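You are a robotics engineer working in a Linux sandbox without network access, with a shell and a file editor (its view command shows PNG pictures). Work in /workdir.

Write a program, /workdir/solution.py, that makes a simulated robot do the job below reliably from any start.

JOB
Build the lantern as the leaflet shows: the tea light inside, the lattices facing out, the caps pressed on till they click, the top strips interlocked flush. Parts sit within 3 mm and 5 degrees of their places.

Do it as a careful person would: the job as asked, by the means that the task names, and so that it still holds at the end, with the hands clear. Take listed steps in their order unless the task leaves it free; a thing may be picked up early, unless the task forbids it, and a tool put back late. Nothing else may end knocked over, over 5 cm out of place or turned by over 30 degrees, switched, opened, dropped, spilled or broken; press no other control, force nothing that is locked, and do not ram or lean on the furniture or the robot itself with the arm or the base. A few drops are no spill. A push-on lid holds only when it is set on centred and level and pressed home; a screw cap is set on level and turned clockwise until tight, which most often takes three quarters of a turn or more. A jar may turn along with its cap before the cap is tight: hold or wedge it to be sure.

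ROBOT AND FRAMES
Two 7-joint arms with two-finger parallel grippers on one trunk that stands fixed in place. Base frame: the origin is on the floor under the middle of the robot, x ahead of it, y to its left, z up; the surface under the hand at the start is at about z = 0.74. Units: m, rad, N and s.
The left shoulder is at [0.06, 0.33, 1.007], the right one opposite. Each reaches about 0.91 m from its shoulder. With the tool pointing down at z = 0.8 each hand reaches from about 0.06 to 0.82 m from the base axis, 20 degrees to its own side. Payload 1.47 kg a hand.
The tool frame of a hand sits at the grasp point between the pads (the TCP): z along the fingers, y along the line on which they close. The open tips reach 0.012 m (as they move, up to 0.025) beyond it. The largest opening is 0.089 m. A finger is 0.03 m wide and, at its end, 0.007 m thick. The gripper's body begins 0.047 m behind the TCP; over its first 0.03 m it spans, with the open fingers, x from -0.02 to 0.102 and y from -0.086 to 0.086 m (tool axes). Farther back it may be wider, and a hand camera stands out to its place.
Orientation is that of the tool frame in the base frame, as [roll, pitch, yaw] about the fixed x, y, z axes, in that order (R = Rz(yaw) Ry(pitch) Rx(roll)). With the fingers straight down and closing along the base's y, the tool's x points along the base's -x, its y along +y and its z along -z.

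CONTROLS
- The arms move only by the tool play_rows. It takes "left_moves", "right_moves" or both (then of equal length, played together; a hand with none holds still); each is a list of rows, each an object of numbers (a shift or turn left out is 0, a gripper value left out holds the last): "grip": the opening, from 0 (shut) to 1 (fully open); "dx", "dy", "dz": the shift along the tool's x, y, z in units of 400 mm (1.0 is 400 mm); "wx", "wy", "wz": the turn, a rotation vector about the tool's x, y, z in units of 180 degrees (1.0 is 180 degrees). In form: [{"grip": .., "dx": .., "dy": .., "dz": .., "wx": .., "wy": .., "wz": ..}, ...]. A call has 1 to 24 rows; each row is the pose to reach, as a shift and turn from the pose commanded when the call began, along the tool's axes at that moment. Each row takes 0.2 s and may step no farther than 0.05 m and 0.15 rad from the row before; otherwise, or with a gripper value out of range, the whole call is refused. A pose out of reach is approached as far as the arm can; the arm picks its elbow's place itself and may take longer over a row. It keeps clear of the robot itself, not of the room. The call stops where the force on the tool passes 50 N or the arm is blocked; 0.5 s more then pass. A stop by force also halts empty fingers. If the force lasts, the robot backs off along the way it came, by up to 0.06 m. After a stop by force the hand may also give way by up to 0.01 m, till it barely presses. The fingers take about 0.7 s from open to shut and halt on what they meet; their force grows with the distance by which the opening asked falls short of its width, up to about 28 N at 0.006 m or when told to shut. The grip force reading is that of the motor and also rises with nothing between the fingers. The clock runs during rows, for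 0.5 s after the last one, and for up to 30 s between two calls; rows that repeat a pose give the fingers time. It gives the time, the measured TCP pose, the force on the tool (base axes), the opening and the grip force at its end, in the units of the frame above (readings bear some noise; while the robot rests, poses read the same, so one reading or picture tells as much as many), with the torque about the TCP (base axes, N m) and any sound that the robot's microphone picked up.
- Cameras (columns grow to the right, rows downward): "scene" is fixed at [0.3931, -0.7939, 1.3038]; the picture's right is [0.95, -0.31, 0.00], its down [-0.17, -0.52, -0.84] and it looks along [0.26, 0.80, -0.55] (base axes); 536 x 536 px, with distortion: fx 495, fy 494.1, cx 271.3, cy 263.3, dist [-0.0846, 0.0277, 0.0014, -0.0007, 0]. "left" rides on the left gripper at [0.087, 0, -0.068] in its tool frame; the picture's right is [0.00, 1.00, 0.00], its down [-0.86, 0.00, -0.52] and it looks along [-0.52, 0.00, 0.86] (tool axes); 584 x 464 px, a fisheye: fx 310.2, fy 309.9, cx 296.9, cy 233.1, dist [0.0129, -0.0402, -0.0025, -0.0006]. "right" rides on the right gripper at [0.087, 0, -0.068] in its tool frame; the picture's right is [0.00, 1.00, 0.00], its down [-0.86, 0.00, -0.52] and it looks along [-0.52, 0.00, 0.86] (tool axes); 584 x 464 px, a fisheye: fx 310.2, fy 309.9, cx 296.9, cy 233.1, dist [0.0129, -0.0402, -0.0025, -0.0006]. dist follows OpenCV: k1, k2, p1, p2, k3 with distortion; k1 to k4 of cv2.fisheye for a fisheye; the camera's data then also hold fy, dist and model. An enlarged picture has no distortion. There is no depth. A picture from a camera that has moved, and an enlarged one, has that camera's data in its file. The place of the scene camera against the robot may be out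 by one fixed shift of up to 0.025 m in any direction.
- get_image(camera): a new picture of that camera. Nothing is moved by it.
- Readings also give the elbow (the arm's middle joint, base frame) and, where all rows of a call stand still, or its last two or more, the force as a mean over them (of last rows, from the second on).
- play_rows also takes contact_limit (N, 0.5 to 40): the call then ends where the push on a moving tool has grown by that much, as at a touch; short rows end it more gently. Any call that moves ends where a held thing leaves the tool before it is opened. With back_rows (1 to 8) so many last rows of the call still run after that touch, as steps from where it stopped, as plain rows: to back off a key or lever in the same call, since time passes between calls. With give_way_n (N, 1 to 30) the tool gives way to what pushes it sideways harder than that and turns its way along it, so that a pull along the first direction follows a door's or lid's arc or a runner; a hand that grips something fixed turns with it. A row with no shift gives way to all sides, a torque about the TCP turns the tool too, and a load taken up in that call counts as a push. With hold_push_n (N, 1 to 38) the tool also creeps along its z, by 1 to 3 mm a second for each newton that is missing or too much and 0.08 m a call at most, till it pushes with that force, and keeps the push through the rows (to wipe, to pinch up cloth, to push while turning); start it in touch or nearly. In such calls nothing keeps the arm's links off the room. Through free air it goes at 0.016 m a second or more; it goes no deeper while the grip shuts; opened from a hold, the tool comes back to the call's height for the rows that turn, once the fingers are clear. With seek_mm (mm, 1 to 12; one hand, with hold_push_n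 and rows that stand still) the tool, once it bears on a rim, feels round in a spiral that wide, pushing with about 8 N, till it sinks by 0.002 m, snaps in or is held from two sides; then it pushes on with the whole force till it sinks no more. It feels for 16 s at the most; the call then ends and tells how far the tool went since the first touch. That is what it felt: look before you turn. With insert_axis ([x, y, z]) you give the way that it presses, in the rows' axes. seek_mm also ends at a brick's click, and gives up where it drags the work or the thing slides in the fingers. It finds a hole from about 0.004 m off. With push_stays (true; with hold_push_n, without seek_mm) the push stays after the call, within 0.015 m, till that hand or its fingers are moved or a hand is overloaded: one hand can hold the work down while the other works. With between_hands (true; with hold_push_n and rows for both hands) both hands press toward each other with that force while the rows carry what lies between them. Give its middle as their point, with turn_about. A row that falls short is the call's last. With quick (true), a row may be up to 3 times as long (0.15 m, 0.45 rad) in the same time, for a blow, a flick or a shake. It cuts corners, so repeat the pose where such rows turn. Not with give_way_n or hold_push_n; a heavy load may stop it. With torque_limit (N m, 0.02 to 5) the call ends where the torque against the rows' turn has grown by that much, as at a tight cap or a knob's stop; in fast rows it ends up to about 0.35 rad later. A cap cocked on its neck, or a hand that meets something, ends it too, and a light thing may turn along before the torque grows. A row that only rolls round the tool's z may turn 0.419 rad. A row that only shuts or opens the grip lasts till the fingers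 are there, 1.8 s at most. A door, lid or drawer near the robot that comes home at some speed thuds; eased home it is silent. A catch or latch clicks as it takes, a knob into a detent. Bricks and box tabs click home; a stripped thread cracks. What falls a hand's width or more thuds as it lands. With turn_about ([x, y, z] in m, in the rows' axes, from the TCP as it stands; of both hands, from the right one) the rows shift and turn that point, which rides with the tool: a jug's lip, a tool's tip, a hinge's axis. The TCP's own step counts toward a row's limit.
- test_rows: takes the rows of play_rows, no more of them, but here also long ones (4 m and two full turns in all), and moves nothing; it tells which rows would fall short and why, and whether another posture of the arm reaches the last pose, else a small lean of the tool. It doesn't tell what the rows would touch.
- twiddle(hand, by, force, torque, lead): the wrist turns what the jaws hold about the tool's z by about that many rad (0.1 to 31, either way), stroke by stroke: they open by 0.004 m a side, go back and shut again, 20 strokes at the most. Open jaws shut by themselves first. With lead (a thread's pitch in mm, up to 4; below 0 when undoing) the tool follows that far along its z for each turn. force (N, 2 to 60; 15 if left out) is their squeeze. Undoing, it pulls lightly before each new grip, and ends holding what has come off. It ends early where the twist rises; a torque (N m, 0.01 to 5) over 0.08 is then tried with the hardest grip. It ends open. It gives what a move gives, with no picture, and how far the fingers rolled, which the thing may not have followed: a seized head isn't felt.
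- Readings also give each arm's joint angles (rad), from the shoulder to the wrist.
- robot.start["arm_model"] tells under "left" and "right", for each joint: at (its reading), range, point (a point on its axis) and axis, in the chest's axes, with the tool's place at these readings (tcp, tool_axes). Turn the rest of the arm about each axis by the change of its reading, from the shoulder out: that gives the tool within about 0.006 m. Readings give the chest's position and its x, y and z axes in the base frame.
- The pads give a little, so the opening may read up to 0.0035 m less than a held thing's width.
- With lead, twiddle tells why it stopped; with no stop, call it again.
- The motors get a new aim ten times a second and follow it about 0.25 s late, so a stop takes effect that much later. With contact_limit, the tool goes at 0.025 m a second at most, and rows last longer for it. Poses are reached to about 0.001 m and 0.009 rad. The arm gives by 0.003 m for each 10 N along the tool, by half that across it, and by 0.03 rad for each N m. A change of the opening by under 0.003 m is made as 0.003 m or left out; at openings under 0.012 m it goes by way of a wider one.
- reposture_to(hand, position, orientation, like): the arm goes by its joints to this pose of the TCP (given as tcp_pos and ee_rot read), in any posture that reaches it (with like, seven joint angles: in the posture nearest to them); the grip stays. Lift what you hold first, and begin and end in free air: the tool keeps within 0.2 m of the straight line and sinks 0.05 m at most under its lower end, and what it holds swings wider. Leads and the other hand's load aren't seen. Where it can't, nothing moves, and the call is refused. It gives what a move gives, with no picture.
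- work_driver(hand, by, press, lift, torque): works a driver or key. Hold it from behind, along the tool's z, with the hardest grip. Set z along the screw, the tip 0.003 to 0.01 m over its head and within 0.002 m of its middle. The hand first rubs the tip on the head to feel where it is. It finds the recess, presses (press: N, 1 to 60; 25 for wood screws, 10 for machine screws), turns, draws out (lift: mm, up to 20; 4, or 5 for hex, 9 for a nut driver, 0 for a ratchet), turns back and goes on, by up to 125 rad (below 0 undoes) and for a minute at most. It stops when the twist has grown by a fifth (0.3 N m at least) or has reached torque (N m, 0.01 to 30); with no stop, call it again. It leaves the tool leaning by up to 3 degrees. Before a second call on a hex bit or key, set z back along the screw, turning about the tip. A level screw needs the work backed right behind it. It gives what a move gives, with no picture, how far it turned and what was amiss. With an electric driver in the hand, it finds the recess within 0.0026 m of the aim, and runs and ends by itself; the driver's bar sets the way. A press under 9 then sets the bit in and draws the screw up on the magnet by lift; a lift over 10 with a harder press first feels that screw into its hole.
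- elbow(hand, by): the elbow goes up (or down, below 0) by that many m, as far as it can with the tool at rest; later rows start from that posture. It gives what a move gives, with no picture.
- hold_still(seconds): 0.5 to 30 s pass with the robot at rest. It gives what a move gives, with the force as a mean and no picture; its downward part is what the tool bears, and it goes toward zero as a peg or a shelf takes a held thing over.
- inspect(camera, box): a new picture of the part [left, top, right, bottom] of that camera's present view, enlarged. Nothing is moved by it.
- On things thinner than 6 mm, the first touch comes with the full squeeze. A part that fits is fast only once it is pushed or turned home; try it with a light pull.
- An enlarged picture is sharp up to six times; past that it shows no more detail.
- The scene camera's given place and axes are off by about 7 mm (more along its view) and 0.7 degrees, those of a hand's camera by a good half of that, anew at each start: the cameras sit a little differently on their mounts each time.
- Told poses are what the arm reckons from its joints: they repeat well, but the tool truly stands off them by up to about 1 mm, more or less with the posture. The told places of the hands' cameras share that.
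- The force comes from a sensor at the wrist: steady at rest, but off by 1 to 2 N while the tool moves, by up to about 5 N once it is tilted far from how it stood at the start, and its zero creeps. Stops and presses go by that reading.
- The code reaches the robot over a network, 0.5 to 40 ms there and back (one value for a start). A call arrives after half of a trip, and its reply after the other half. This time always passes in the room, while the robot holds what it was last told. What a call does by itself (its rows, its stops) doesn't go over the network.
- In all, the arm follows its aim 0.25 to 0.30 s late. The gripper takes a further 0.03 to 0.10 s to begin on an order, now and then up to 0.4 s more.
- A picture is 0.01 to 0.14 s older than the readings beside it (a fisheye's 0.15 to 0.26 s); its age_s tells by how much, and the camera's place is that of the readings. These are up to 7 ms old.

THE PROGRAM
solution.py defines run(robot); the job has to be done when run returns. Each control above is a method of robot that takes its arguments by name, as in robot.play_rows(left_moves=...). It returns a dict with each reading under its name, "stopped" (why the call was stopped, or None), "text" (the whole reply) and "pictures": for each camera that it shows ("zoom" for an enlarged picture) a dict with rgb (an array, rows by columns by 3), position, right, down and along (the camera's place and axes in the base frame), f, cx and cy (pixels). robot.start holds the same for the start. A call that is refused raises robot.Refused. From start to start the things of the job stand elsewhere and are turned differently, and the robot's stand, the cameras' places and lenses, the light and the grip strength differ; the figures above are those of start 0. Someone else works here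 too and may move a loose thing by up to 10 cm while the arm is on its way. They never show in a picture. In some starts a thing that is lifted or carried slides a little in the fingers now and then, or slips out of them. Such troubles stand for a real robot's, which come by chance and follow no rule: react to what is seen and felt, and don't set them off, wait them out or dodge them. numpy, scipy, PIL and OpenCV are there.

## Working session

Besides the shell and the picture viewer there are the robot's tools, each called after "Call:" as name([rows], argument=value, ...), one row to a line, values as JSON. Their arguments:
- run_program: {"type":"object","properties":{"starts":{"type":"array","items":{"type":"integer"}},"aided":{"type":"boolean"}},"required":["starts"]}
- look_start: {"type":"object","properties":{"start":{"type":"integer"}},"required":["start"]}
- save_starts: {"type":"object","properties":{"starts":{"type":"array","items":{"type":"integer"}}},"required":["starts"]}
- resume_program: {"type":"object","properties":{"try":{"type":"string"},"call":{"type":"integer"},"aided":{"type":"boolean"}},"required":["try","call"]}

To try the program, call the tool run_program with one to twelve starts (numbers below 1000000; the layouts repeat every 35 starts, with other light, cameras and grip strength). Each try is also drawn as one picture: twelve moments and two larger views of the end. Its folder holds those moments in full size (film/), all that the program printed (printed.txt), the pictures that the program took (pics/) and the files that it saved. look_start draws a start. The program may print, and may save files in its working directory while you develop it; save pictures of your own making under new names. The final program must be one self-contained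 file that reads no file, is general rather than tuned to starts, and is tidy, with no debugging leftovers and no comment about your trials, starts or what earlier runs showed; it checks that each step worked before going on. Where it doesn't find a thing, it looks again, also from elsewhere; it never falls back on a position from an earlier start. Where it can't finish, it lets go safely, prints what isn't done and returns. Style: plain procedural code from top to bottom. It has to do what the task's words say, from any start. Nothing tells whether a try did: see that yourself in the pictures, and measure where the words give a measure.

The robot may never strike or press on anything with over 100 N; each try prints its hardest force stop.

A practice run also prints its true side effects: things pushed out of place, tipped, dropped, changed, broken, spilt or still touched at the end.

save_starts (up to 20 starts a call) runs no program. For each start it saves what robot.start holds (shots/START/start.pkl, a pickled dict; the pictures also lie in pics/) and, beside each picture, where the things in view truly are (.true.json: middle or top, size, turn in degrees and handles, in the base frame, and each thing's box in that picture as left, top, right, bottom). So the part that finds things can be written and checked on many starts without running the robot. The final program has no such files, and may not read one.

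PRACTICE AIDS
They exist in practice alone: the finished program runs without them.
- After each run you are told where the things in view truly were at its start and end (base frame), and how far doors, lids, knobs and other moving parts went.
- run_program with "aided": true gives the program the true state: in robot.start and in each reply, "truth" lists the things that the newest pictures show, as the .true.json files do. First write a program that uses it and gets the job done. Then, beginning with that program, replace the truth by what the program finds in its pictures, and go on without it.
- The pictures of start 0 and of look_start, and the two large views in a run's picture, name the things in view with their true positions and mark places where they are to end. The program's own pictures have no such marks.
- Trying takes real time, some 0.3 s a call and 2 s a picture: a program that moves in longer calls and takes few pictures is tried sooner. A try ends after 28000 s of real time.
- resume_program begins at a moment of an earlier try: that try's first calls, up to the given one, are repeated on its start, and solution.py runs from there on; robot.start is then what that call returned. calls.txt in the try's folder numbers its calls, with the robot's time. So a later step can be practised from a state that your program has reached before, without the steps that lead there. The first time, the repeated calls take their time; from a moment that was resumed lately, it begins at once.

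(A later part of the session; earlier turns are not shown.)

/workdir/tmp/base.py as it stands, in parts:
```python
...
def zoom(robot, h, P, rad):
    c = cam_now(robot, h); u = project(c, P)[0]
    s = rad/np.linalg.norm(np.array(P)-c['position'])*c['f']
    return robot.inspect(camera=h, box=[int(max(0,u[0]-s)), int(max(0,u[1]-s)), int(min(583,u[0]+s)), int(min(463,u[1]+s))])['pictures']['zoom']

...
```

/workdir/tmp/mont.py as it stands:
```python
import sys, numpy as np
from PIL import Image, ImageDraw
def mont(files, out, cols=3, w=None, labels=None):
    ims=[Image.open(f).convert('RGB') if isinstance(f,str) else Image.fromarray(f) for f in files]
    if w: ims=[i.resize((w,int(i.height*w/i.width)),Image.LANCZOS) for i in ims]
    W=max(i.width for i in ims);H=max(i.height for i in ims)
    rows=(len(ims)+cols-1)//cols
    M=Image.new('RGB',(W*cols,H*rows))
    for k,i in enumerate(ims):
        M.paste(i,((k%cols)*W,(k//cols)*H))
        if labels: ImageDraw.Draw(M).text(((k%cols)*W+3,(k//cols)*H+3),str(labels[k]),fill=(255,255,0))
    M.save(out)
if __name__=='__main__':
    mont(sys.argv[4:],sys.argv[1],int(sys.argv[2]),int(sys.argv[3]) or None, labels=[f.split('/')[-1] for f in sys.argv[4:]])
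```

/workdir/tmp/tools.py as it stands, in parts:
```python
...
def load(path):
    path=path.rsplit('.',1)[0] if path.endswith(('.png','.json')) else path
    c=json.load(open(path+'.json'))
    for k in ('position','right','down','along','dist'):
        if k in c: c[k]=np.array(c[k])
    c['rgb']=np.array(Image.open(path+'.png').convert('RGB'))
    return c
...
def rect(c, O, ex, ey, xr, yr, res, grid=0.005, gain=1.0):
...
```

Call:
run_program(starts=[0])

```text
start 0: the program ran to its end; ended at 124 s after 94 calls; force stops 0; side effects: none; picture: runs/006_start0/film.png
truly, at the start (base frame, m): lantern base middle [0.615, 0.077, 0.751], turned -153.0 degrees; battery tea light middle [0.455, 0.028, 0.76], turned -34.0 degrees; grooved post middle [0.47, -0.07, 0.826], turned -180.0 degrees; lattice panel middle [0.48, 0.28, 0.806], turned -90.0 degrees; notched strip middle [0.853, -0.219, 0.748], turned 20.0 degrees; grooved post middle [0.535, -0.07, 0.826], turned 90.0 degrees; lattice panel middle [0.54, 0.28, 0.806], turned -90.0 degrees; notched strip middle [0.398, -0.373, 0.748], turned 131.0 degrees; grooved post middle [0.6, -0.07, 0.826], turned 90.0 degrees; lattice panel middle [0.6, 0.28, 0.806], turned -90.0 degrees; notched strip middle [0.59, -0.237, 0.748], turned -105.0 degrees; grooved post middle [0.665, -0.07, 0.826], turned -180.0 degrees; lattice panel middle [0.66, 0.28, 0.806], turned -90.0 degrees; notched strip middle [0.513, -0.232, 0.748], turned -97.0 degrees; lantern top frame middle [0.616, 0.46, 0.747], turned 167.0 degrees; cherry cap middle [0.478, -0.121, 0.749], turned -89.0 degrees
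truly, at the end (base frame, m): lantern base middle [0.615, 0.077, 0.751], turned -153.0 degrees; battery tea light middle [0.455, 0.028, 0.76], turned -34.0 degrees; grooved post middle [0.47, -0.07, 0.826], turned -180.0 degrees; lattice panel middle [0.48, 0.28, 0.806], turned -90.0 degrees; notched strip middle [0.853, -0.219, 0.748], turned 20.0 degrees; grooved post middle [0.535, -0.07, 0.826], turned 90.0 degrees; lattice panel middle [0.54, 0.28, 0.806], turned -90.0 degrees; notched strip middle [0.398, -0.373, 0.748], turned 131.0 degrees; grooved post middle [0.6, -0.07, 0.826], turned 90.0 degrees; lattice panel middle [0.6, 0.28, 0.806], turned -90.0 degrees; notched strip middle [0.59, -0.237, 0.748], turned -105.0 degrees; grooved post middle [0.665, -0.07, 0.826], turned -180.0 degrees; lattice panel middle [0.66, 0.28, 0.806], turned -90.0 degrees; notched strip middle [0.513, -0.232, 0.748], turned -97.0 degrees; lantern top frame middle [0.616, 0.46, 0.747], turned 167.0 degrees; cherry cap middle [0.478, -0.121, 0.749], turned -89.0 degrees
grip 0.5 0.044 [0.4001, 0.15, 0.7638] [-0.4, 0.1, 0.8] stopped in row 11 (left hand): the force on the tool changed by as much as was asked; the commanded pose now lies on the row's line, as far along as the tool got 63.4
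     [0.4003, 0.15, 0.7638] [-0.3, 0.2, 0.4]
grip 0.35 0.0307 [0.4005, 0.1498, 0.765] [-0.4, 0.3, 0.3] stopped in row 10 (left hand): the force on the tool changed by as much as was asked; the commanded pose now lies on the row's line, as far along as the tool got 70.2
     [0.4005, 0.1498, 0.765] [-0.3, 0.1, 0.1]
grip 0.2 0.018 [0.4001, 0.1508, 0.7652] [-0.2, 0.3, 0.3] stopped in row 9 (left hand): the force on the tool changed by as much as was asked; the commanded pose now lies on the row's line, as far along as the tool got 77.4
     [0.4, 0.1508, 0.7652] [-0.2, 0.3, 0.2]
grip 0.1 0.008 [0.4006, 0.1493, 0.7652] [-0.2, 0.3, 0.3] stopped in row 10 (left hand): the force on the tool changed by as much as was asked; the commanded pose now lies on the row's line, as far along as the tool got 84.5
     [0.4006, 0.1492, 0.7652] [-0.2, 0.2, 0.1]
grip 0 0.0 [0.4002, 0.1507, 0.7644] [-0.1, 0.2, 0.0] stopped in row 9 (left hand): the force on the tool changed by as much as was asked; the commanded pose now lies on the row's line, as far along as the tool got 91.3
     [0.4002, 0.1507, 0.7644] [-0.3, 0.2, -0.2]
time_s: 92.5
left_tcp_pos: [0.4002, 0.1507, 0.7644]
left_ee_rot: [-3.14, 0.002, -2.539]
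left_contact_force: [-0.3, 0.2, -0.2]
left_mean force: [-0.2, 0.14, -0.09]
left_moment: [-0.03, -0.04, 0.01]
left_width: 0.0
left_finger_force: 22.9
left_joint angles: [0.204, 0.15, 0.267, 2.564, -0.098, 0.433, -1.983]
left_elbow: [0.1491, 0.297, 1.2889]
right_tcp_pos: [0.3497, -0.5002, 1.0497]
right_ee_rot: [3.138, 0.002, 2.243]
right_contact_force: [0.2, 0.2, -0.1]
right_mean force: [0.2, 0.14, -0.27]
right_moment: [-0.04, 0.03, 0.0]
right_width: 0.0887
right_finger_force: 0.0
right_joint angles: [0.749, -0.915, -0.836, 2.215, -0.628, 1.627, -2.129]
right_elbow: [-0.0679, -0.5019, 1.214]
left joints allow a turn about the tool's z of: [1.745, -5.236]
chest position: [-0.0002, -0.0, 1.007]
chest axes: [[1.0, 0.0, 0.0], [0.0, 1.0, 0.0], [0.0, 0.0, 1.0]]
[-0.0003     -0.00018204  0.00075152]
0.0887 [0.4499, 0.1496, 1.0503] [3.138, -0.003, -1.576]
0.0267 [0.4499, 0.1496, 1.0503] [3.138, -0.003, -1.576]
0.0 [0.4499, 0.1496, 1.0503] [3.138, -0.003, -1.576]
0.0887 [0.4502, 0.1499, 1.05] [-3.141, 0.0, 0.002]
0.0265 [0.4502, 0.1498, 1.05] [-3.141, 0.0, 0.002]
```

```bash
cd /workdir; head -14 runs/006_start0/printed.txt; ls runs/006_start0/pics/*.png | xargs -n1 basename | tr '\n' ' '; f=(runs/006_start0/pics/*zoom.png); python3 tmp/mont.py tmp/m.png 3 0 ${f[@]:10:5} runs/006_start0/pics/094_right.png
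```

```text
0 0 [-0.0002 -0.0002  0.0003] [-0.117, 0.433, 0.695, 1.508, -0.281, 1.302, -2.536] [0.2221, 0.315, 1.256]
1.2 0 [ 0.0003  0.0002 -0.0004] [0.026, 0.398, 0.504, 1.508, -0.199, 1.29, -1.391] [0.2148, 0.2998, 1.2589]
2.2 0 [-0.0003 -0.0007  0.0002] [0.14, 0.374, 0.36, 1.513, -0.136, 1.279, -0.424] [0.2089, 0.2901, 1.2621]
3.1 0 [0.0002 0.0008 0.0002] [0.236, 0.365, 0.236, 1.511, -0.086, 1.278, 0.443] [0.2048, 0.283, 1.2629]
4.2 0 [-0.0002  0.     -0.0002] [0.354, 0.354, 0.091, 1.517, -0.035, 1.269, 1.511] [0.2, 0.2728, 1.2641]
5.2 0 [-0.0003 -0.0001 -0.0002] [0.459, 0.354, -0.037, 1.517, 0.014, 1.271, 2.477] [0.1959, 0.265, 1.264]
3.1 -0.5 [0.0007 0.0004 0.0005] [0.394, 0.11, 0.099, 2.065, -0.429, 0.555, 0.768] [0.1359, 0.2931, 1.292]
2.1 -0.4 [-0.0002 -0.0002 -0.0004] [0.098, 0.236, 0.274, 1.859, 0.274, 0.756, -0.864] [0.1759, 0.304, 1.28]
2.1 0.2 [-0.0152  0.0248  0.0068] [0.457, 0.979, 0.157, 0.614, -0.155, 1.609, -0.499] [0.3009, 0.2029, 1.127]
0.6 0.3 [-0.      0.0008 -0.0001] [0.398, 0.283, 0.363, 1.847, -0.459, 1.014, -1.552] [0.171, 0.263, 1.275]
grip 1 0.0887 [0.4004, 0.1504, 0.7524] [-0.5, 0.4, 1.1] stopped in row 23 (left hand): the force on the tool changed by as much as was asked; the commanded pose now lies on the row's line, as far along as the tool got 48.2
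     [0.3996, 0.1505, 0.7524] [-0.2, 0.0, 0.5]
grip 0.75 0.0668 [0.4003, 0.15, 0.7595] [-0.3, 0.3, 0.4] stopped in row 15 (left hand): the force on the tool changed by as much as was asked; the commanded pose now lies on the row's line, as far along as the tool got 56.0
     [0.4003, 0.1499, 0.7595] [-0.5, 0.2, 0.5]
000_left.png 000_right.png 000_scene.png 006_zoom.png 009_zoom.png 013_zoom.png 016_zoom.png 020_zoom.png 023_zoom.png 028_zoom.png 032_zoom.png 035_zoom.png 040_zoom.png 050_left.png 069_left.png 082_left.png 089_left.png 101_zoom.png 103_zoom.png 106_zoom.png 109_zoom.png 112_zoom.png 113_right.png Traceback (most recent call last):
  File "/workdir/tmp/mont.py", line 14, in <module>
    mont(sys.argv[4:],sys.argv[1],int(sys.argv[2]),int(sys.argv[3]) or None, labels=[f.split('/')[-1] for f in sys.argv[4:]])
    ~~~~^^^^^^^^^^^^^^^^^^^^^^^^^^^^^^^^^^^^^^^^^^^^^^^^^^^^^^^^^^^^^^^^^^^^^^^^^^^^^^^^^^^^^^^^^^^^^^^^^^^^^^^^^^^^^^^^^^^^^
  File "/workdir/tmp/mont.py", line 4, in mont
    ims=[Image.open(f).convert('RGB') if isinstance(f,str) else Image.fromarray(f) for f in files]
         ~~~~~~~~~~^^^
    fp = builtins.open(filename, "rb")
FileNotFoundError: [Errno 2] No such file or directory: 'runs/006_start0/pics/094_right.png'
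```

View /workdir/tmp/m.png

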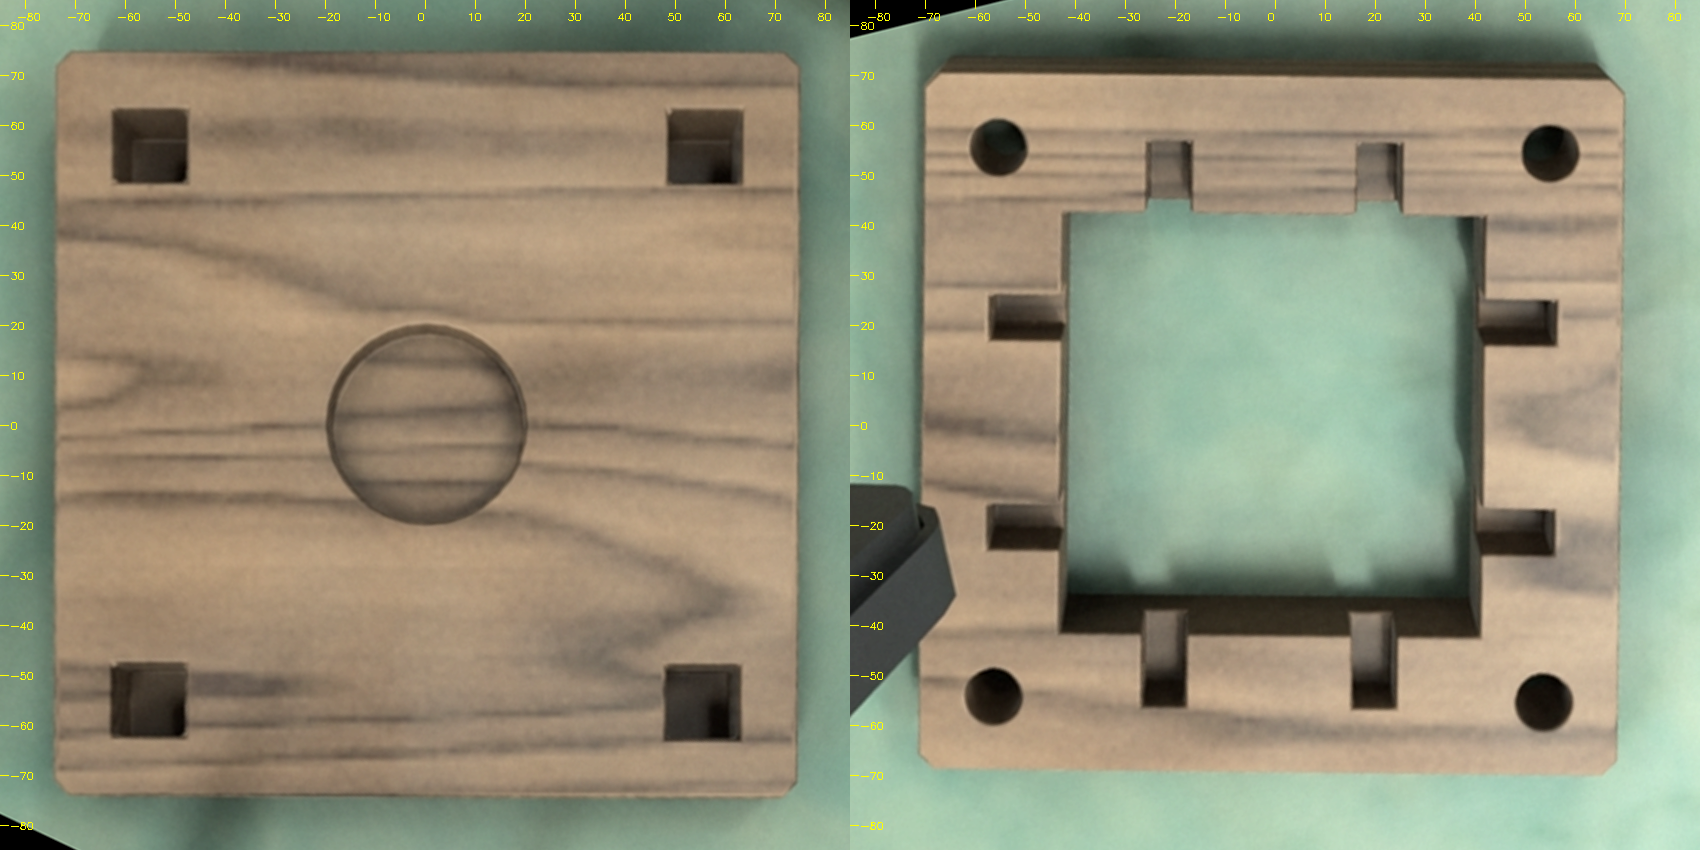

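```bash
cd /workdir; python3 - <<'E'
import sys; sys.path.insert(0,'tmp')
from tools import *
from mont import mont
D='runs/006_start0/pics/'
P=np.array([0.45,0.1497,1.05])
ims=[]
for n in ('101','103'):
    ims.append(rect(load(D+n+'_zoom'),P+[0,0.0,0],[1,0,0],[0,0,1],(-.11,.11),(-.04,.19),0.0004,0.01,1.6))
ims.append(rect(load(D+'112_zoom'),P+[0,0,0],[1,0,0],[0,0,1],(-.07,.15),(-.04,.19),0.0004,0.01,1.6))
ims+= [load(D+n)['rgb'] for n in ('113_right','069_left','082_left')]
mont(ims,'tmp/m.png',3)
print(load(D+'101_zoom')['position'])
E
```

```text
[ 0.4514 -0.2695  1.1217]
```

View /workdir/tmp/m.png

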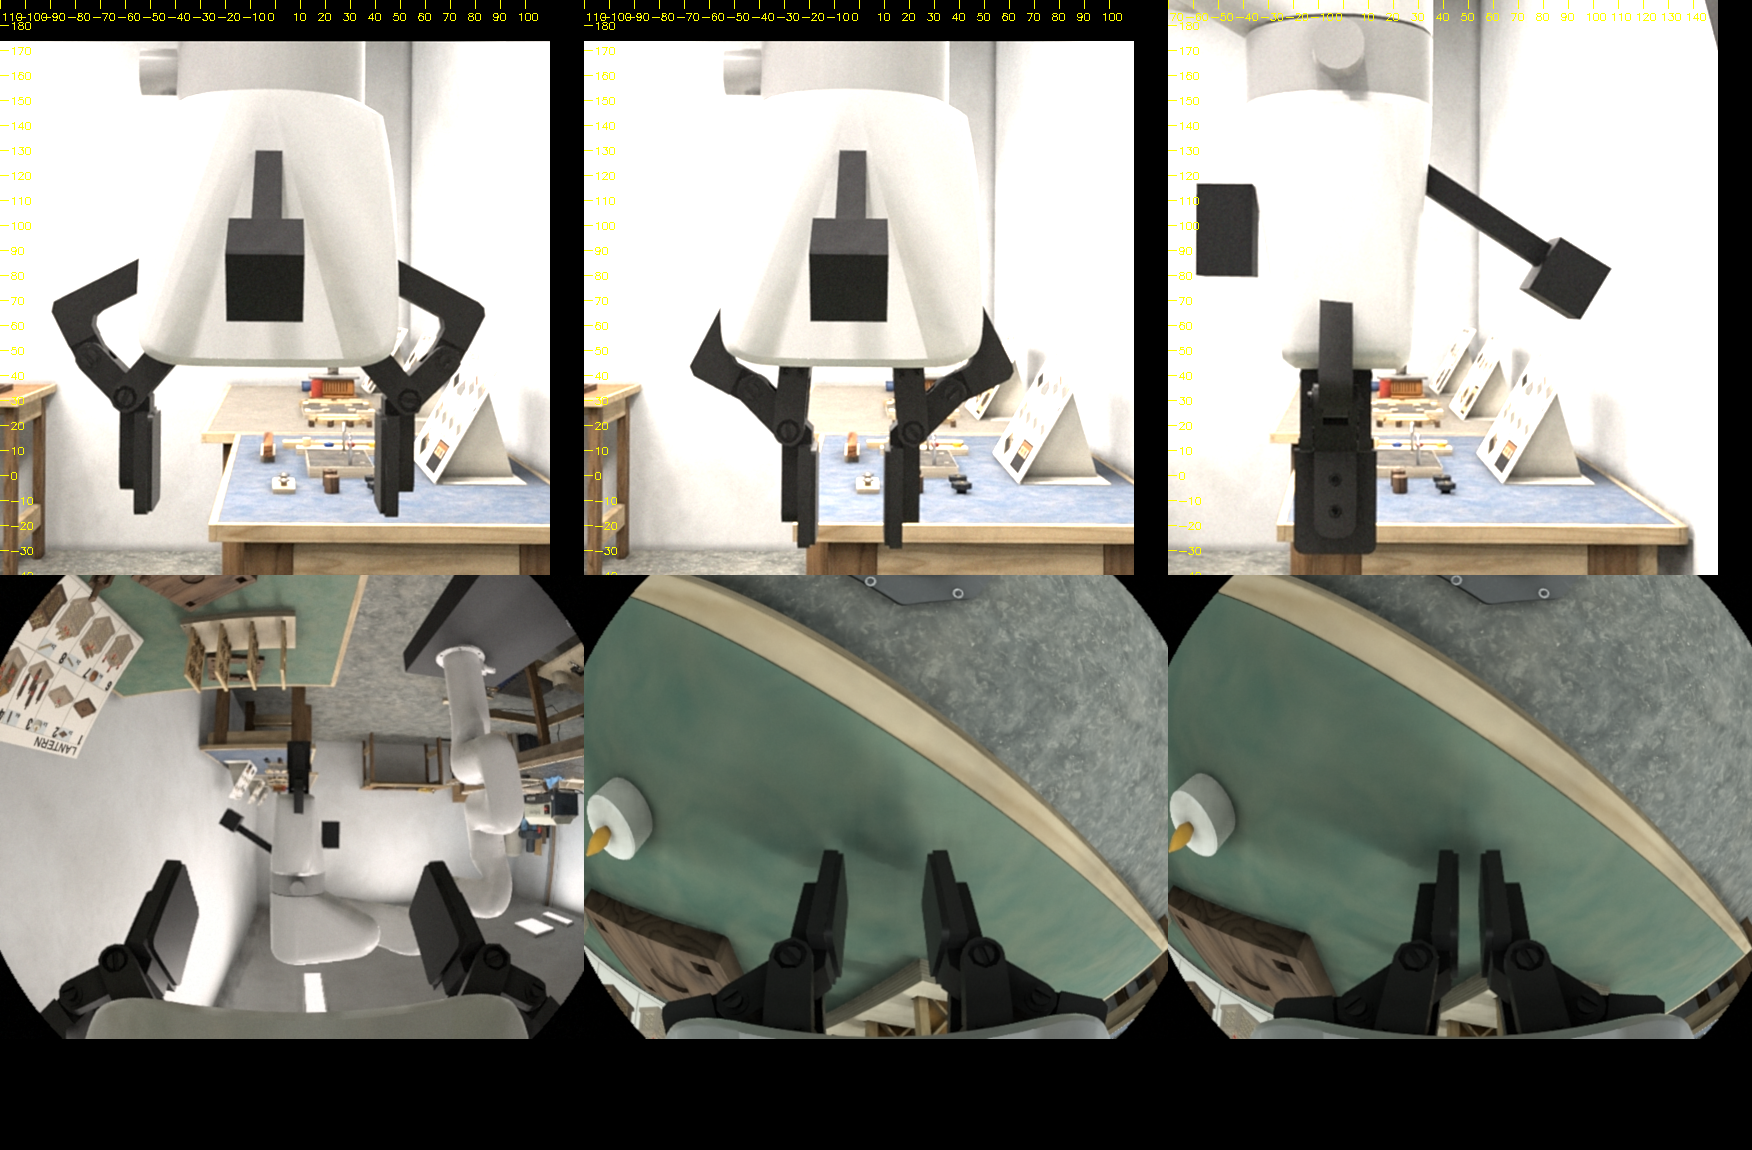

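```bash
mkdir -p /workdir/src; cd /workdir; cat > src/a_geom.py <<'E'
import itertools

import cv2
import numpy as np
from scipy import ndimage
from scipy.optimize import least_squares
from scipy.spatial.transform import Rotation

MM = 0.001
DEG = np.pi / 180
UP = np.array([0.0, 0.0, 1.0])


# ---------------------------------------------------------------- poses (4 x 4 matrices)

def pose(position=(0, 0, 0), rotation=None):
    T = np.eye(4)
    T[:3, 3] = position
    if rotation is not None:
        T[:3, :3] = rotation
    return T


def turn(vector):
    return Rotation.from_rotvec(vector).as_matrix()


def level(x, y, z, yaw=0.0):
    return pose((x, y, z), turn(UP * yaw))


def inverse(T):
    return pose(-T[:3, :3].T @ T[:3, 3], T[:3, :3].T)


def apply(T, points):
    return np.asarray(points) @ T[:3, :3].T + T[:3, 3]


def shifted(T, shift):
    return pose(T[:3, 3] + shift, T[:3, :3])


def from_vector(v):
    return pose(v[:3], turn(v[3:]))


def to_vector(T):
    return np.r_[T[:3, 3], Rotation.from_matrix(T[:3, :3]).as_rotvec()]


def yaw_of(T):
    return np.arctan2(T[1, 0] - T[0, 1], T[0, 0] + T[1, 1])


def wrap(angle, period=2 * np.pi):
    return (angle + period / 2) % period - period / 2


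def unit(v):
    return v / (np.linalg.norm(v, axis=-1, keepdims=True) + 1e-12)
E
cat > src/b_shapes.py <<'E'


# ---------------------------------------------------------------- the kit's parts
# A shape has sample points on its edges (to match with pictures) and boxes (its solid).
# Its origin is the middle of the face that it rests on, with z up. Drawings are in mm.

def outline(half_x, half_y, corner=0.0, at=(0, 0)):
    """A rectangle, anticlockwise, with its corners cut."""
    x, y, c = half_x, half_y, corner
    points = [(x, y), (-x, y), (-x, -y), (x, -y)]
    if c:
        points = [(x, y - c), (x - c, y), (c - x, y), (-x, y - c), (-x, c - y), (c - x, -y), (x - c, -y), (x, c - y)]
    return np.array(points, float) + at


def circle(radius, at=(0, 0)):
    a = np.arange(32) * np.pi / 16
    return radius * np.c_[np.cos(a), np.sin(a)] + at


def loft(rings, rounding=0.0, hole=False, rims=(True, True), sides=True):
    """Convex edges (start, end, two face normals, rounding) of a solid or hole through (outline, z) rings."""
    P = np.array([np.c_[ring, np.full(len(ring), z)] for ring, z in rings])
    if hole:
        P = P[:, ::-1]
    Q = np.roll(P, -1, axis=1)
    walls = unit(np.cross(Q[:-1] - P[:-1] + Q[1:] - P[1:], P[1:] - P[:-1]))
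    lid = np.broadcast_to(UP, P[:1].shape)
    faces = np.concatenate([-lid, walls, lid])
    edges = []
    for k in range(len(P)):
        if (k > 0 or rims[0]) and (k < len(P) - 1 or rims[1]):
            edges += zip(P[k], Q[k], faces[k + 1], faces[k])
        if sides and k < len(P) - 1:
            edges += zip(P[k], P[k + 1], np.roll(walls[k], 1, axis=0), walls[k])
    return [(a, b, m, n, rounding) for a, b, m, n in edges if np.cross(m, n) @ (b - a) > 1e-6]


def prism(ring, low, high, rounding=0.0, **how):
    return loft([(ring, low), (ring, high)], rounding, **how)


def lathe(profile, **how):
    return loft([(circle(radius), z) for radius, z in profile], **how)


def box(x0, x1, y0, y1, z0, z1):
    """A box as its pose and half sizes."""
    low, high = np.array([x0, y0, z0]) * MM, np.array([x1, y1, z1]) * MM
    return pose((low + high) / 2), np.abs(high - low) / 2


def round_boxes(radius, low, high):
    """Boxes that fill an upright cylinder from inside."""
    T, half = box(-0.92 * radius, 0.92 * radius, -0.38 * radius, 0.38 * radius, low, high)
    return [(level(0, 0, 0, k * np.pi / 4) @ T, half) for k in range(4)]


def placed(T, boxes, grow=0.0):
    return [(T @ B, half + grow) for B, half in boxes]


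def shape(edges, boxes, spacing, axes=np.eye(3)):
    rows = []
    for a, b, m, n, rounding in edges:
        length = np.linalg.norm(b - a)
        count = max(1, int(length / spacing))
        for f in (np.arange(count) + 0.5) / count:
            rows.append((axes @ (a + f * (b - a)) * MM, axes @ (b - a) / length, axes @ m, axes @ n,
                         rounding * MM, length / count / spacing))
    names = ("points", "tangents", "normals_a", "normals_b", "rounding", "weights")
    return dict(zip(names, map(np.array, zip(*rows))), boxes=boxes)


CORNERS = [(55, 55), (-55, 55), (-55, -55), (55, -55)]


def base_shape():
    edges = prism(outline(74, 74, 3), 0, 22, 0.5)
    edges += prism(circle(19.8), 18, 22, hole=True, rims=(False, True), sides=False)
    for at in CORNERS:
        edges += prism(outline(7.3, 7.3, at=at), 6, 22, 0.7, hole=True, rims=(False, True))
    return shape(edges, [box(-74, 74, -74, 74, 0, 22)], 2.5)


def light_shape():
    edges = lathe([(19, 0), (19, 19), (18, 20)])
    edges += lathe([(3, 20), (4.5, 26), (3.5, 33), (0.3, 40)], rims=(False, False))
    return shape(edges, round_boxes(19, 0, 20) + round_boxes(4, 20, 38), 2.0)


def post_shape():
    """It rests on its shoulder; the grooves face +x and +y."""
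    g, d = 3.4, 6
    section = np.array([(11, -11), (11, -g), (d, -g), (d, g), (11, g), (11, 11), (g, 11), (g, d), (-g, d),
                        (-g, 11), (-11, 11), (-11, -11)], float)
    edges = prism(section, 0, 124, 0.8) + prism(outline(7, 7), -14, 0, 0.8, rims=(True, False))
    edges += lathe([(5, 124), (5, 147), (3.2, 149)], rims=(False, True))
    boxes = [box(-11, d, -11, d, 0, 124), box(d, 11, -11, -g, 0, 124), box(-11, -g, d, 11, 0, 124),
             box(g, 11, g, 11, 0, 124), box(-7, 7, -7, 7, -14, 0)]
    return shape(edges, boxes + round_boxes(5, 124, 149), 2.5)


def panel_shape():
    """Its lattice faces -y."""
    return shape(prism(outline(48.5, 3, 0.9), 0, 124, 0.8), [box(-48.5, 48.5, -3, 3, 0, 124)], 2.5)


def frame_shape():
    side = [(42, -42)]
    for y in (-21, 21):
        side += [(42, y - 4.4), (56.5, y - 4.4), (56.5, y + 4.4), (42, y + 4.4)]
    inner = np.concatenate([np.array(side, float) @ turn(UP * k * np.pi / 2)[:2, :2].T for k in range(4)])
    edges = prism(outline(70, 70, 3), 0, 14, 0.5) + prism(inner, 6, 14, 0.5, hole=True, rims=(False, True))
    edges += prism(outline(42, 42), 0, 6, 0.5, hole=True, rims=(True, False))
    for at in CORNERS:
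        edges += prism(circle(5.7, at), 0, 14, hole=True, rims=(False, True), sides=False)
    boxes = []
    for k in range(4):
        boxes += placed(level(0, 0, 0, k * np.pi / 2), [box(42, 70, -70, 70, 0, 14)])
    return shape(edges, boxes, 2.5)


def cap_shape():
    edges = lathe([(10, 0), (10, 12), (9.2, 14.5), (7.2, 16.8), (4, 18.4), (0.5, 19)], rims=(True, False))
    return shape(edges, round_boxes(10, 0, 14) + round_boxes(6, 14, 18), 1.5)


def strip_shape(notches_up):
    side = [(56, -8), (56, 8)]
    for x in (21, -21):
        side += [(x + 4.3, 8), (x + 4.3, 0), (x - 4.3, 0), (x - 4.3, 8)]
    side = np.array(side + [(-56, 8), (-56, -8)], float) * (1 if notches_up else -1) + (0, 8)
    kept = (0, 8) if notches_up else (8, 16)
    boxes = [box(-56, 56, -4, 4, *kept)] + [box(a, b, -4, 4, 0, 16) for a, b in ((-56, -25.3), (-16.7, 16.7), (25.3, 56))]
    return shape(prism(side, -4, 4, 0.8), boxes, 2.0, turn((np.pi / 2, 0, 0)))


SHAPES = {"base": base_shape(), "light": light_shape(), "post": post_shape(), "panel": panel_shape(),
          "frame": frame_shape(), "cap": cap_shape(), "lower strip": strip_shape(True), "upper strip": strip_shape(False)}
E
cat > src/c_fit.py <<'E'


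# ---------------------------------------------------------------- fitting a shape to a picture

def told_camera(picture):
    axes = np.c_[picture["right"], picture["down"], picture["along"]]
    return pose(picture["position"], Rotation.from_matrix(axes).as_matrix())


def pixels(picture, local):
    """Where points, given in the camera's axes, show in the picture."""
    x, y, z = local[..., 0], local[..., 1], local[..., 2]
    if picture.get("model") == "fisheye":
        radius = np.hypot(x, y) + 1e-9
        angle = np.minimum(np.arctan2(radius, z), 1.2)
        scale = angle * (1 + sum(k * angle ** (2 * i + 2) for i, k in enumerate(picture["dist"]))) / radius
    else:
        scale = 1 / np.maximum(z, 1e-3)
    return np.stack([picture["cx"] + picture["f"] * x * scale,
                     picture["cy"] + picture.get("fy", picture["f"]) * y * scale], axis=-1)


def project(picture, points):
    return pixels(picture, apply(inverse(picture["camera"]), points))


def inside(picture, uv, border=3):
    rows, columns = picture["rgb"].shape[:2]
    return (uv[..., 0] > border) & (uv[..., 0] < columns - border) & (uv[..., 1] > border) & (uv[..., 1] < rows - border)


def hidden(eye, points, boxes):
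    """Which of the points lie behind one of the boxes, seen from the eye."""
    result = np.zeros(len(points), bool)
    for T, half in boxes:
        origin = (eye - T[:3, 3]) @ T[:3, :3]
        rays = (points - eye) @ T[:3, :3] + 1e-12
        a, b = (-half - origin) / rays, (half - origin) / rays
        enter, leave = np.minimum(a, b).max(axis=1), np.maximum(a, b).min(axis=1)
        result |= (enter < leave) & (enter < 1) & (leave > 0)
    return result


def visible_edges(picture, form, T, screens):
    """The shape's edge points that show in the picture: places (own axes), pixel normals and weights."""
    eye = apply(inverse(T), picture["camera"][:3, 3])
    a, b, tangents, rounding = form["normals_a"], form["normals_b"], form["tangents"], form["rounding"][:, None]
    sight = unit(eye - form["points"])
    facing_a, facing_b, bend = (a * sight).sum(1), (b * sight).sum(1), (a * b).sum(1)
    contour = (facing_a > 0) != (facing_b > 0)
    crease = (facing_a > 0) & (facing_b > 0) & (bend < 0.6)
    across = np.cross(tangents, sight)
    outward = unit(across) * np.sign((across * (a + b)).sum(1))[:, None]
    points = form["points"] + rounding * (np.where(contour[:, None], outward, unit(a + b)) - (a + b) / (1 + bend[:, None]))
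    keep = np.flatnonzero((contour | crease) & (np.linalg.norm(across, axis=1) > 0.15))
    keep = keep[inside(picture, project(picture, apply(T, points[keep])))]
    keep = keep[~hidden(eye, points[keep], placed(np.eye(4), form["boxes"], -0.75 * MM) + placed(inverse(T), screens))]
    along = project(picture, apply(T, points[keep] + tangents[keep] * MM)) - project(picture, apply(T, points[keep]))
    weights = form["weights"] * np.linalg.norm(across, axis=1) * np.where(contour, 1.0, 0.6)
    return points[keep], unit(along[:, ::-1] * (1, -1)), weights[keep]


def edge_strength(gradient, brightness):
    contrast = gradient / (brightness + 25)
    return contrast ** 2 / (contrast ** 2 + 0.035 ** 2)


def edge_maps(picture):
    """How strong an edge runs through each pixel, for eight directions, blurred widely and narrowly."""
    if "edge_maps" not in picture:
        image = cv2.GaussianBlur(picture["rgb"].astype(np.float32), (0, 0), 1.1)
        gx, gy = cv2.Sobel(image, -1, 1, 0, scale=1 / 8), cv2.Sobel(image, -1, 0, 1, scale=1 / 8)
        xx, xy, yy = (gx * gx).mean(2), (gx * gy).mean(2), (gy * gy).mean(2)
        strength = edge_strength(np.sqrt(xx + yy) / 1.5, image.mean(2))
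        maps = []
        for angle in np.arange(8) * np.pi / 8:
            c, s = float(np.cos(angle)), float(np.sin(angle))
            maps.append(strength * ((c * c * xx + 2 * c * s * xy + s * s * yy) / (xx + yy + 1e-6)) ** 4)
        picture["edge_maps"] = [np.array([cv2.GaussianBlur(m, (0, 0), blur) for m in maps]) for blur in (3.5, 1.2)]
    return picture["edge_maps"]


def search_pose(picture, form, T, pivot, spread, screens):
    """The best match among many poses round T; spread is their deviation in the axes of pivot."""
    points, normals, weights = visible_edges(picture, form, T, screens)
    if len(points) < 8:
        return T
    random = np.random.default_rng(0)
    some = random.permutation(len(points))[:220]
    points, weights = apply(inverse(pivot) @ T, points[some]), weights[some] / weights[some].sum()
    directions = np.round(np.arctan2(normals[some, 1], normals[some, 0]) * 8 / np.pi).astype(int) % 8
    to_camera = inverse(picture["camera"]) @ pivot

    def best(draws, maps, count):
        moves = draws * spread
        moved = points @ Rotation.from_rotvec(moves[:, 3:]).as_matrix().transpose(0, 2, 1) + moves[:, None, :3]
        uv = pixels(picture, apply(to_camera, moved))
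        at = np.clip(np.round(uv).astype(int), 0, np.array(maps.shape[:0:-1]) - 1)
        scores = (maps[directions, at[..., 1], at[..., 0]] * inside(picture, uv)) @ weights
        return draws[np.argsort(-scores * (1 - 0.006 * (draws ** 2).sum(1)))[:count]]

    wide, narrow = edge_maps(picture)
    draws = best(random.normal(size=(5000, 6)), wide, 60)
    for scale, maps, count in ((0.3, wide, 40), (0.15, narrow, 25), (0.06, narrow, 10), (0.03, narrow, 1)):
        draws = best(np.r_[draws, np.repeat(draws, 30, axis=0) + scale * random.normal(size=(30 * len(draws), 6))], maps, count)
    return pivot @ from_vector(draws[0] * spread) @ inverse(pivot) @ T


def edge_peaks(picture, uv, normals):
    """The edges that cross each point's normal: their offsets in pixels and their strengths."""
    steps = np.arange(-8, 8.1, 0.5)
    image = cv2.GaussianBlur(picture["rgb"].astype(np.float32), (0, 0), 0.7)
    profile = 0
    for side in (-2, -1, 0, 1, 2):
        at = (uv + side * normals[:, ::-1] * (1, -1))[:, None] + steps[:, None] * normals[:, None]
        profile += cv2.remap(image, at.astype(np.float32), None, cv2.INTER_CUBIC, borderMode=cv2.BORDER_REPLICATE) / 5
    slope = np.sqrt(((profile[:, 3:] - profile[:, :-3]) ** 2).mean(2)) / 1.5
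    before, here, after = slope[:, :-2], slope[:, 1:-1], slope[:, 2:]
    peak = (here > before) & (here >= after)
    offsets = steps[2:-3] + 0.25 + peak * 0.25 * (after - before) / (2 * here - before - after + 1e-9)
    strengths = edge_strength(here, profile[:, 2:-3].mean(2)) * peak
    return offsets, strengths * np.sqrt(here / (here.max(axis=1, keepdims=True) + 1e-9))


def fit_shape(picture, form, guess, spread, screens=(), pivot=None, search=True):
    """Move a shape onto its edges in the picture. Returns its pose, the share of its edges that
    were found, and the pose's information matrix in the axes of pivot."""
    pivot = guess if pivot is None else pivot
    spread = np.asarray(spread, float)
    T = search_pose(picture, form, guess, pivot, spread, screens) if search else guess
    match, information = 0.0, np.zeros((6, 6))
    for widths in ((2.5, 2.0, 1.6, 1.3), (1.6, 1.3, 1.0, 1.0), (1.0, 0.9, 0.8, 0.8)):
        points, normals, weights = visible_edges(picture, form, T, screens)
        if len(points) < 8:
            return T, 0.0, information
        local = apply(inverse(pivot) @ T, points)
        uv = project(picture, apply(pivot, local))
        slopes = np.array([((project(picture, apply(pivot @ from_vector(d), local)) - uv) * normals).sum(1)
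                           for d in np.eye(6) * 1e-5]).T / 1e-5
        offsets, strengths = edge_peaks(picture, uv, normals)
        so_far, step = to_vector(inverse(pivot) @ T @ inverse(guess) @ pivot), np.zeros(6)
        for width in widths:
            pull = strengths * np.exp(-0.5 * ((offsets - (slopes @ step)[:, None]) / width) ** 2)
            total = pull.sum(1)
            trust = weights * total / (total + 0.15) / (2.0 * width) ** 2
            information = slopes.T @ (slopes * trust[:, None])
            aims = (pull * offsets).sum(1) / (total + 1e-9)
            step = np.linalg.solve(information + np.diag(spread ** -2), slopes.T @ (trust * aims) - so_far / spread ** 2)
        T = pivot @ from_vector(step) @ inverse(pivot) @ T
        found = (strengths * (np.abs(offsets - (slopes @ step)[:, None]) < 1.6)).max(axis=1)
        match = np.minimum(found / 0.4, 1) @ weights / weights.sum()
    return T, match, information
E
cat > tmp/dev.py <<'E'
import sys, json, glob, os, time, pickle
sys.path.insert(0,'/workdir/tmp')
from mont import mont
from PIL import Image
for _f in sorted(glob.glob('/workdir/src/*.py')): exec(compile(open(_f).read(),_f,'exec'))
np.set_printoptions(precision=2,suppress=True,linewidth=170)
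def load(path,fix=np.eye(4)):
    path=path.rsplit('.',1)[0] if path.endswith(('.png','.json')) else path
    c=json.load(open(path+'.json'))
    for k in ('position','right','down','along','dist'):
        if k in c: c[k]=np.array(c[k])
    c['rgb']=np.array(Image.open(path+'.png').convert('RGB'))
    c['camera']=told_camera(c)@fix
    return c
def overlay(pic,items,scale=1,gain=1.4,crop=None):
    im=cv2.resize(np.clip(pic['rgb']*gain,0,255).astype(np.uint8),None,fx=scale,fy=scale,interpolation=cv2.INTER_CUBIC)
    cols=[(255,0,0),(0,255,255),(255,255,0),(255,0,255),(0,255,0),(80,80,255)]
    allp=[]
    for k,it in enumerate(items):
        form,T=it[:2]; scr=it[2] if len(it)>2 else ()
        p,n,w=visible_edges(pic,SHAPES[form] if isinstance(form,str) else form,T,scr)
        if not len(p): continue
        uv=(project(pic,apply(T,p))+0.5)*scale-0.5; allp.append(uv)
        for u in uv: cv2.circle(im,(int(u[0]*16),int(u[1]*16)),14,cols[k%6],-1,cv2.LINE_AA,4)
    if crop and allp:
        a=np.concatenate(allp); lo=np.maximum(a.min(0)-crop,0).astype(int); hi=(a.max(0)+crop).astype(int); im=im[lo[1]:hi[1],lo[0]:hi[0]]
    return np.ascontiguousarray(im)
E
cat > tmp/t1.py <<'E'
exec(open('tmp/dev.py').read())
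fs=sorted(glob.glob('runs/006_start0/pics/*zoom.png'))[:10]
B=level(0.615,0.077,0.74,-153*DEG)
obs=[];ims=[]
for f in fs:
    p=load(f); t=time.time()
    T,m,I=fit_shape(p,SHAPES['base'],B,[4*MM,4*MM,3*MM,.01,.01,.02])
    T,m,I=fit_shape(p,SHAPES['base'],T,[4*MM,4*MM,4*MM,.03,.03,.03],search=False)
    print(f[-12:],round(m,2),to_vector(inverse(B)@T)*1000,np.sqrt(np.diag(np.linalg.inv(I)))*1000,round(time.time()-t,2))
    obs.append((told_camera(p),inverse(p['camera'])@T,I)); ims.append(overlay(p,[('base',T)]))
mont(ims[:6],'tmp/m.png',3)
def solve(obs,noise=(0.2*MM,0.0007)):
    def res(x,raw=False):
        X=from_vector(x[:6]); Bx=B@from_vector(x[6:]); out=[]
        for C,M,I in obs:
            e=to_vector(inverse(Bx)@C@X@M)
            if raw: out.append(e); continue
            cov=np.linalg.inv(I)+np.diag([noise[0]**2]*3+[noise[1]**2]*3)
            out.append(np.linalg.solve(np.linalg.cholesky(cov),e))
        if raw: return np.array(out)
        return np.r_[np.concatenate(out),x[:3]/0.004,x[3:6]/0.007]
    r=least_squares(res,np.zeros(12),x_scale=1e-3)
    return r.x,np.sqrt(np.diag(np.linalg.inv(r.jac.T@r.jac))),res(r.x,True)
for sub in (obs,obs[:6],[obs[i] for i in (0,3,6,8,9)]):
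    x,s,e=solve(sub); print(x*1000); print(s*1000); print(e*1000)
E
python3 tmp/t1.py
```

```text
006_zoom.png 0.97 [ 0.81 -0.5   1.85  3.61 -4.34 -3.68] [0.1  0.1  0.25 3.8  3.04 1.1 ] 0.31
009_zoom.png 0.99 [ 1.82 -0.28  0.56 -4.13 11.96 -2.75] [0.08 0.08 0.24 4.7  3.69 1.11] 0.19
013_zoom.png 1.0 [ 2.25  1.15  0.87 -3.24  1.   -2.88] [0.08 0.09 0.23 4.45 5.58 1.13] 0.19
016_zoom.png 1.0 [ 1.51  1.96  1.06 -5.63 -1.2  -3.59] [0.09 0.08 0.23 5.53 4.55 1.14] 0.19
020_zoom.png 0.99 [ 0.27  2.2   1.35  6.59 -4.84 -4.66] [0.08 0.08 0.24 3.7  4.34 1.1 ] 0.19
023_zoom.png 1.0 [-0.35  0.8   1.78  4.47 -2.96 -5.01] [0.08 0.09 0.22 2.87 4.2  1.15] 0.19
028_zoom.png 1.0 [ 2.36  1.04  1.09 -7.72 -0.29 -2.07] [0.07 0.07 0.2  5.31 5.26 1.  ] 0.18
032_zoom.png 1.0 [ 1.78 -0.49  0.96 -4.93 -0.27 -1.81] [0.07 0.08 0.21 4.5  5.04 1.02] 0.18
035_zoom.png 1.0 [ 2.45  0.64  1.18  1.58 -0.95 -3.65] [0.07 0.15 0.21 1.95 2.98 1.35] 0.18
040_zoom.png 0.98 [ 1.41 -0.72  0.98  1.54 -0.18 -3.  ] [0.22 0.08 0.2  2.25 1.52 1.55] 0.18
[-2.43 -0.66  2.05  1.63  4.08 -3.08  0.89  0.67 -0.99  2.77 -1.46  1.05]
[0.38 0.35 0.31 0.91 1.26 1.26 0.08 0.07 0.34 1.01 1.06 1.46]
[[ 0.47 -0.01  0.53 -1.59 -3.48  0.02]
 [-0.12  0.02 -0.75 -7.26 10.94  0.93]
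 [-0.17  0.18 -0.36 -4.09  0.84  0.8 ]
 [-0.22 -0.04 -0.11 -5.94  0.75  0.12]
 [ 0.02  0.25  0.16  4.5  -0.95 -0.97]
 [ 0.07  0.03  0.53  0.05  0.38 -1.32]
 [-0.03 -0.03 -0.01 -6.25  0.67  0.14]
 [-0.26 -0.31 -0.24 -5.86 -2.34  0.74]
 [ 0.41 -0.28 -0.17  0.52 -1.    0.16]
 [-0.34 -0.33 -0.27 -1.45 -0.39  1.04]]
[-1.77  1.28  0.51  4.12  0.9   1.41  1.04  0.91  1.13  2.54 -0.15 -4.51]
[0.74 2.1  3.42 1.48 3.76 5.98 0.2  0.17 3.99 1.57 1.58 6.94]
[[ 0.36 -0.16  0.45 -2.12 -7.19  0.1 ]
 [-0.14 -0.19 -0.73 -5.07  8.02  1.03]
 [-0.11 -0.   -0.29 -1.48  0.34  0.88]
 [-0.13 -0.15 -0.04 -4.86  1.81  0.2 ]
 [ 0.04  0.21  0.15  2.99 -0.43 -0.89]
 [-0.01 -0.02  0.45 -2.21 -1.39 -1.23]]
[-2.48 -0.85  1.53 -0.04  3.93 -0.68  1.06  0.55 -0.41  1.26 -1.89 -0.97]
[0.53 0.49 0.41 1.3  1.73 1.81 0.12 0.1  0.46 1.4  1.38 2.08]
[[ 0.21  0.09  0.48 -0.31 -1.06 -0.09]
 [-0.19  0.18 -0.23 -4.28 -0.82  0.  ]
 [ 0.05 -0.17 -0.05 -5.6  -0.34 -0.24]
 [ 0.17 -0.16 -0.14  0.43 -1.9   0.12]
 [-0.38 -0.13 -0.26 -1.83  1.47  1.34]]
```

```bash
cd /workdir; python3 -c "
from PIL import Image
i=Image.open('tmp/m.png').crop((0,0,1168,584)); i.save('tmp/m.png')"
```

```text
(no output)
```

View /workdir/tmp/m.png

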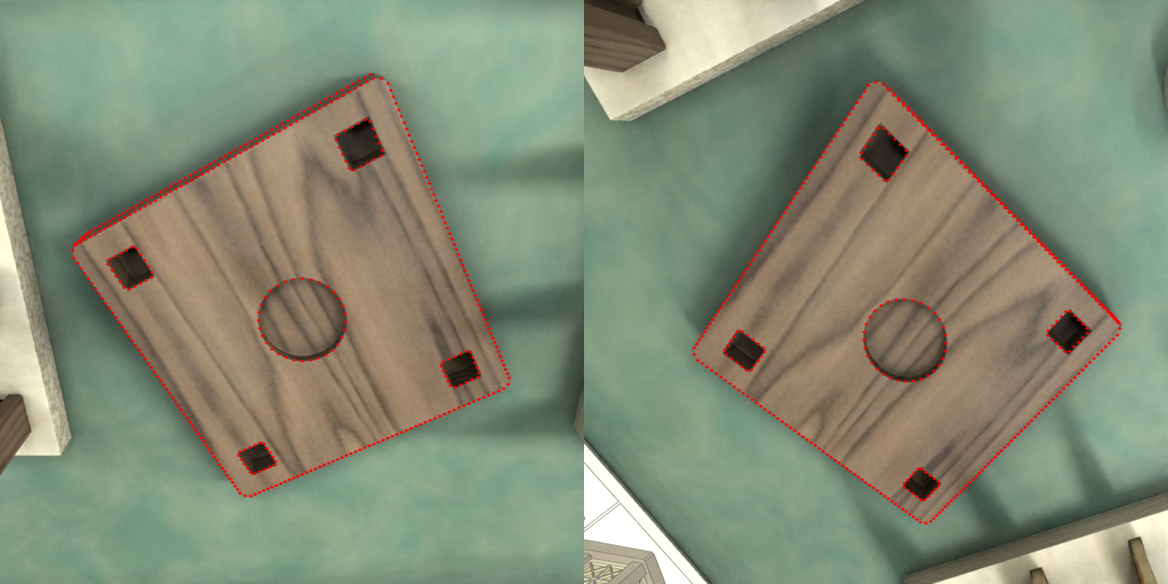

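```bash
cd /workdir; cat > tmp/t2.py <<'E'
exec(open('tmp/dev.py').read())
D='runs/005_start0/pics/'
X=from_vector(np.array([-2.43,-0.66,2.05,1.63,4.08,-3.08])*1e-3)
S=[4*MM,4*MM,3*MM,.02,.02,.03]
cases=[('029','post',level(.535,-.07,.758,90*DEG),None,1),('035','post',level(.47,-.07,.758,180*DEG),None,1),('046','lower strip',level(.398,-.373,.74,131*DEG),None,2),
('051','cap',level(.478,-.121,.74),None,2),('055','light',level(.455,.028,.74),None,1.5),('012','frame',level(.616,.46,.74,167*DEG),X,1)]
ims=[]
for n,f,T0,x,sc in cases:
    p=load(D+n+'_zoom',np.eye(4) if x is None else x)
    piv=T0@pose((0,0,.12)) if f=='post' else T0
    T,m,I=fit_shape(p,SHAPES[f],T0,S,pivot=piv)
    print(n,f,round(m,2),to_vector(inverse(T0)@T)*1000)
    ims.append(overlay(p,[(f,T)],sc,crop=40)[:600,:600] if f!='lower strip' else overlay(p,[(f,T)],3,crop=40)[:600,:600])
mont(ims,'tmp/m.png',3)
E
python3 tmp/t2.py
```

```text
029 post 0.9 [ 3.87  0.34 -4.48  3.19  1.57 -2.14]
035 post 0.87 [-3.59 -6.05 -4.19 -9.58  6.77 -3.51]
046 lower strip 0.98 [  3.46  -1.79  -4.99 -11.5   -1.43  -4.7 ]
051 cap 0.92 [-0.57  2.97 -2.53  1.73  2.5  -1.26]
055 light 0.9 [  4.02   3.96  -4.9    5.09  27.9  -23.97]
012 frame 0.87 [ 0.17 -0.19 -2.82  4.45 -5.34 -7.09]
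```

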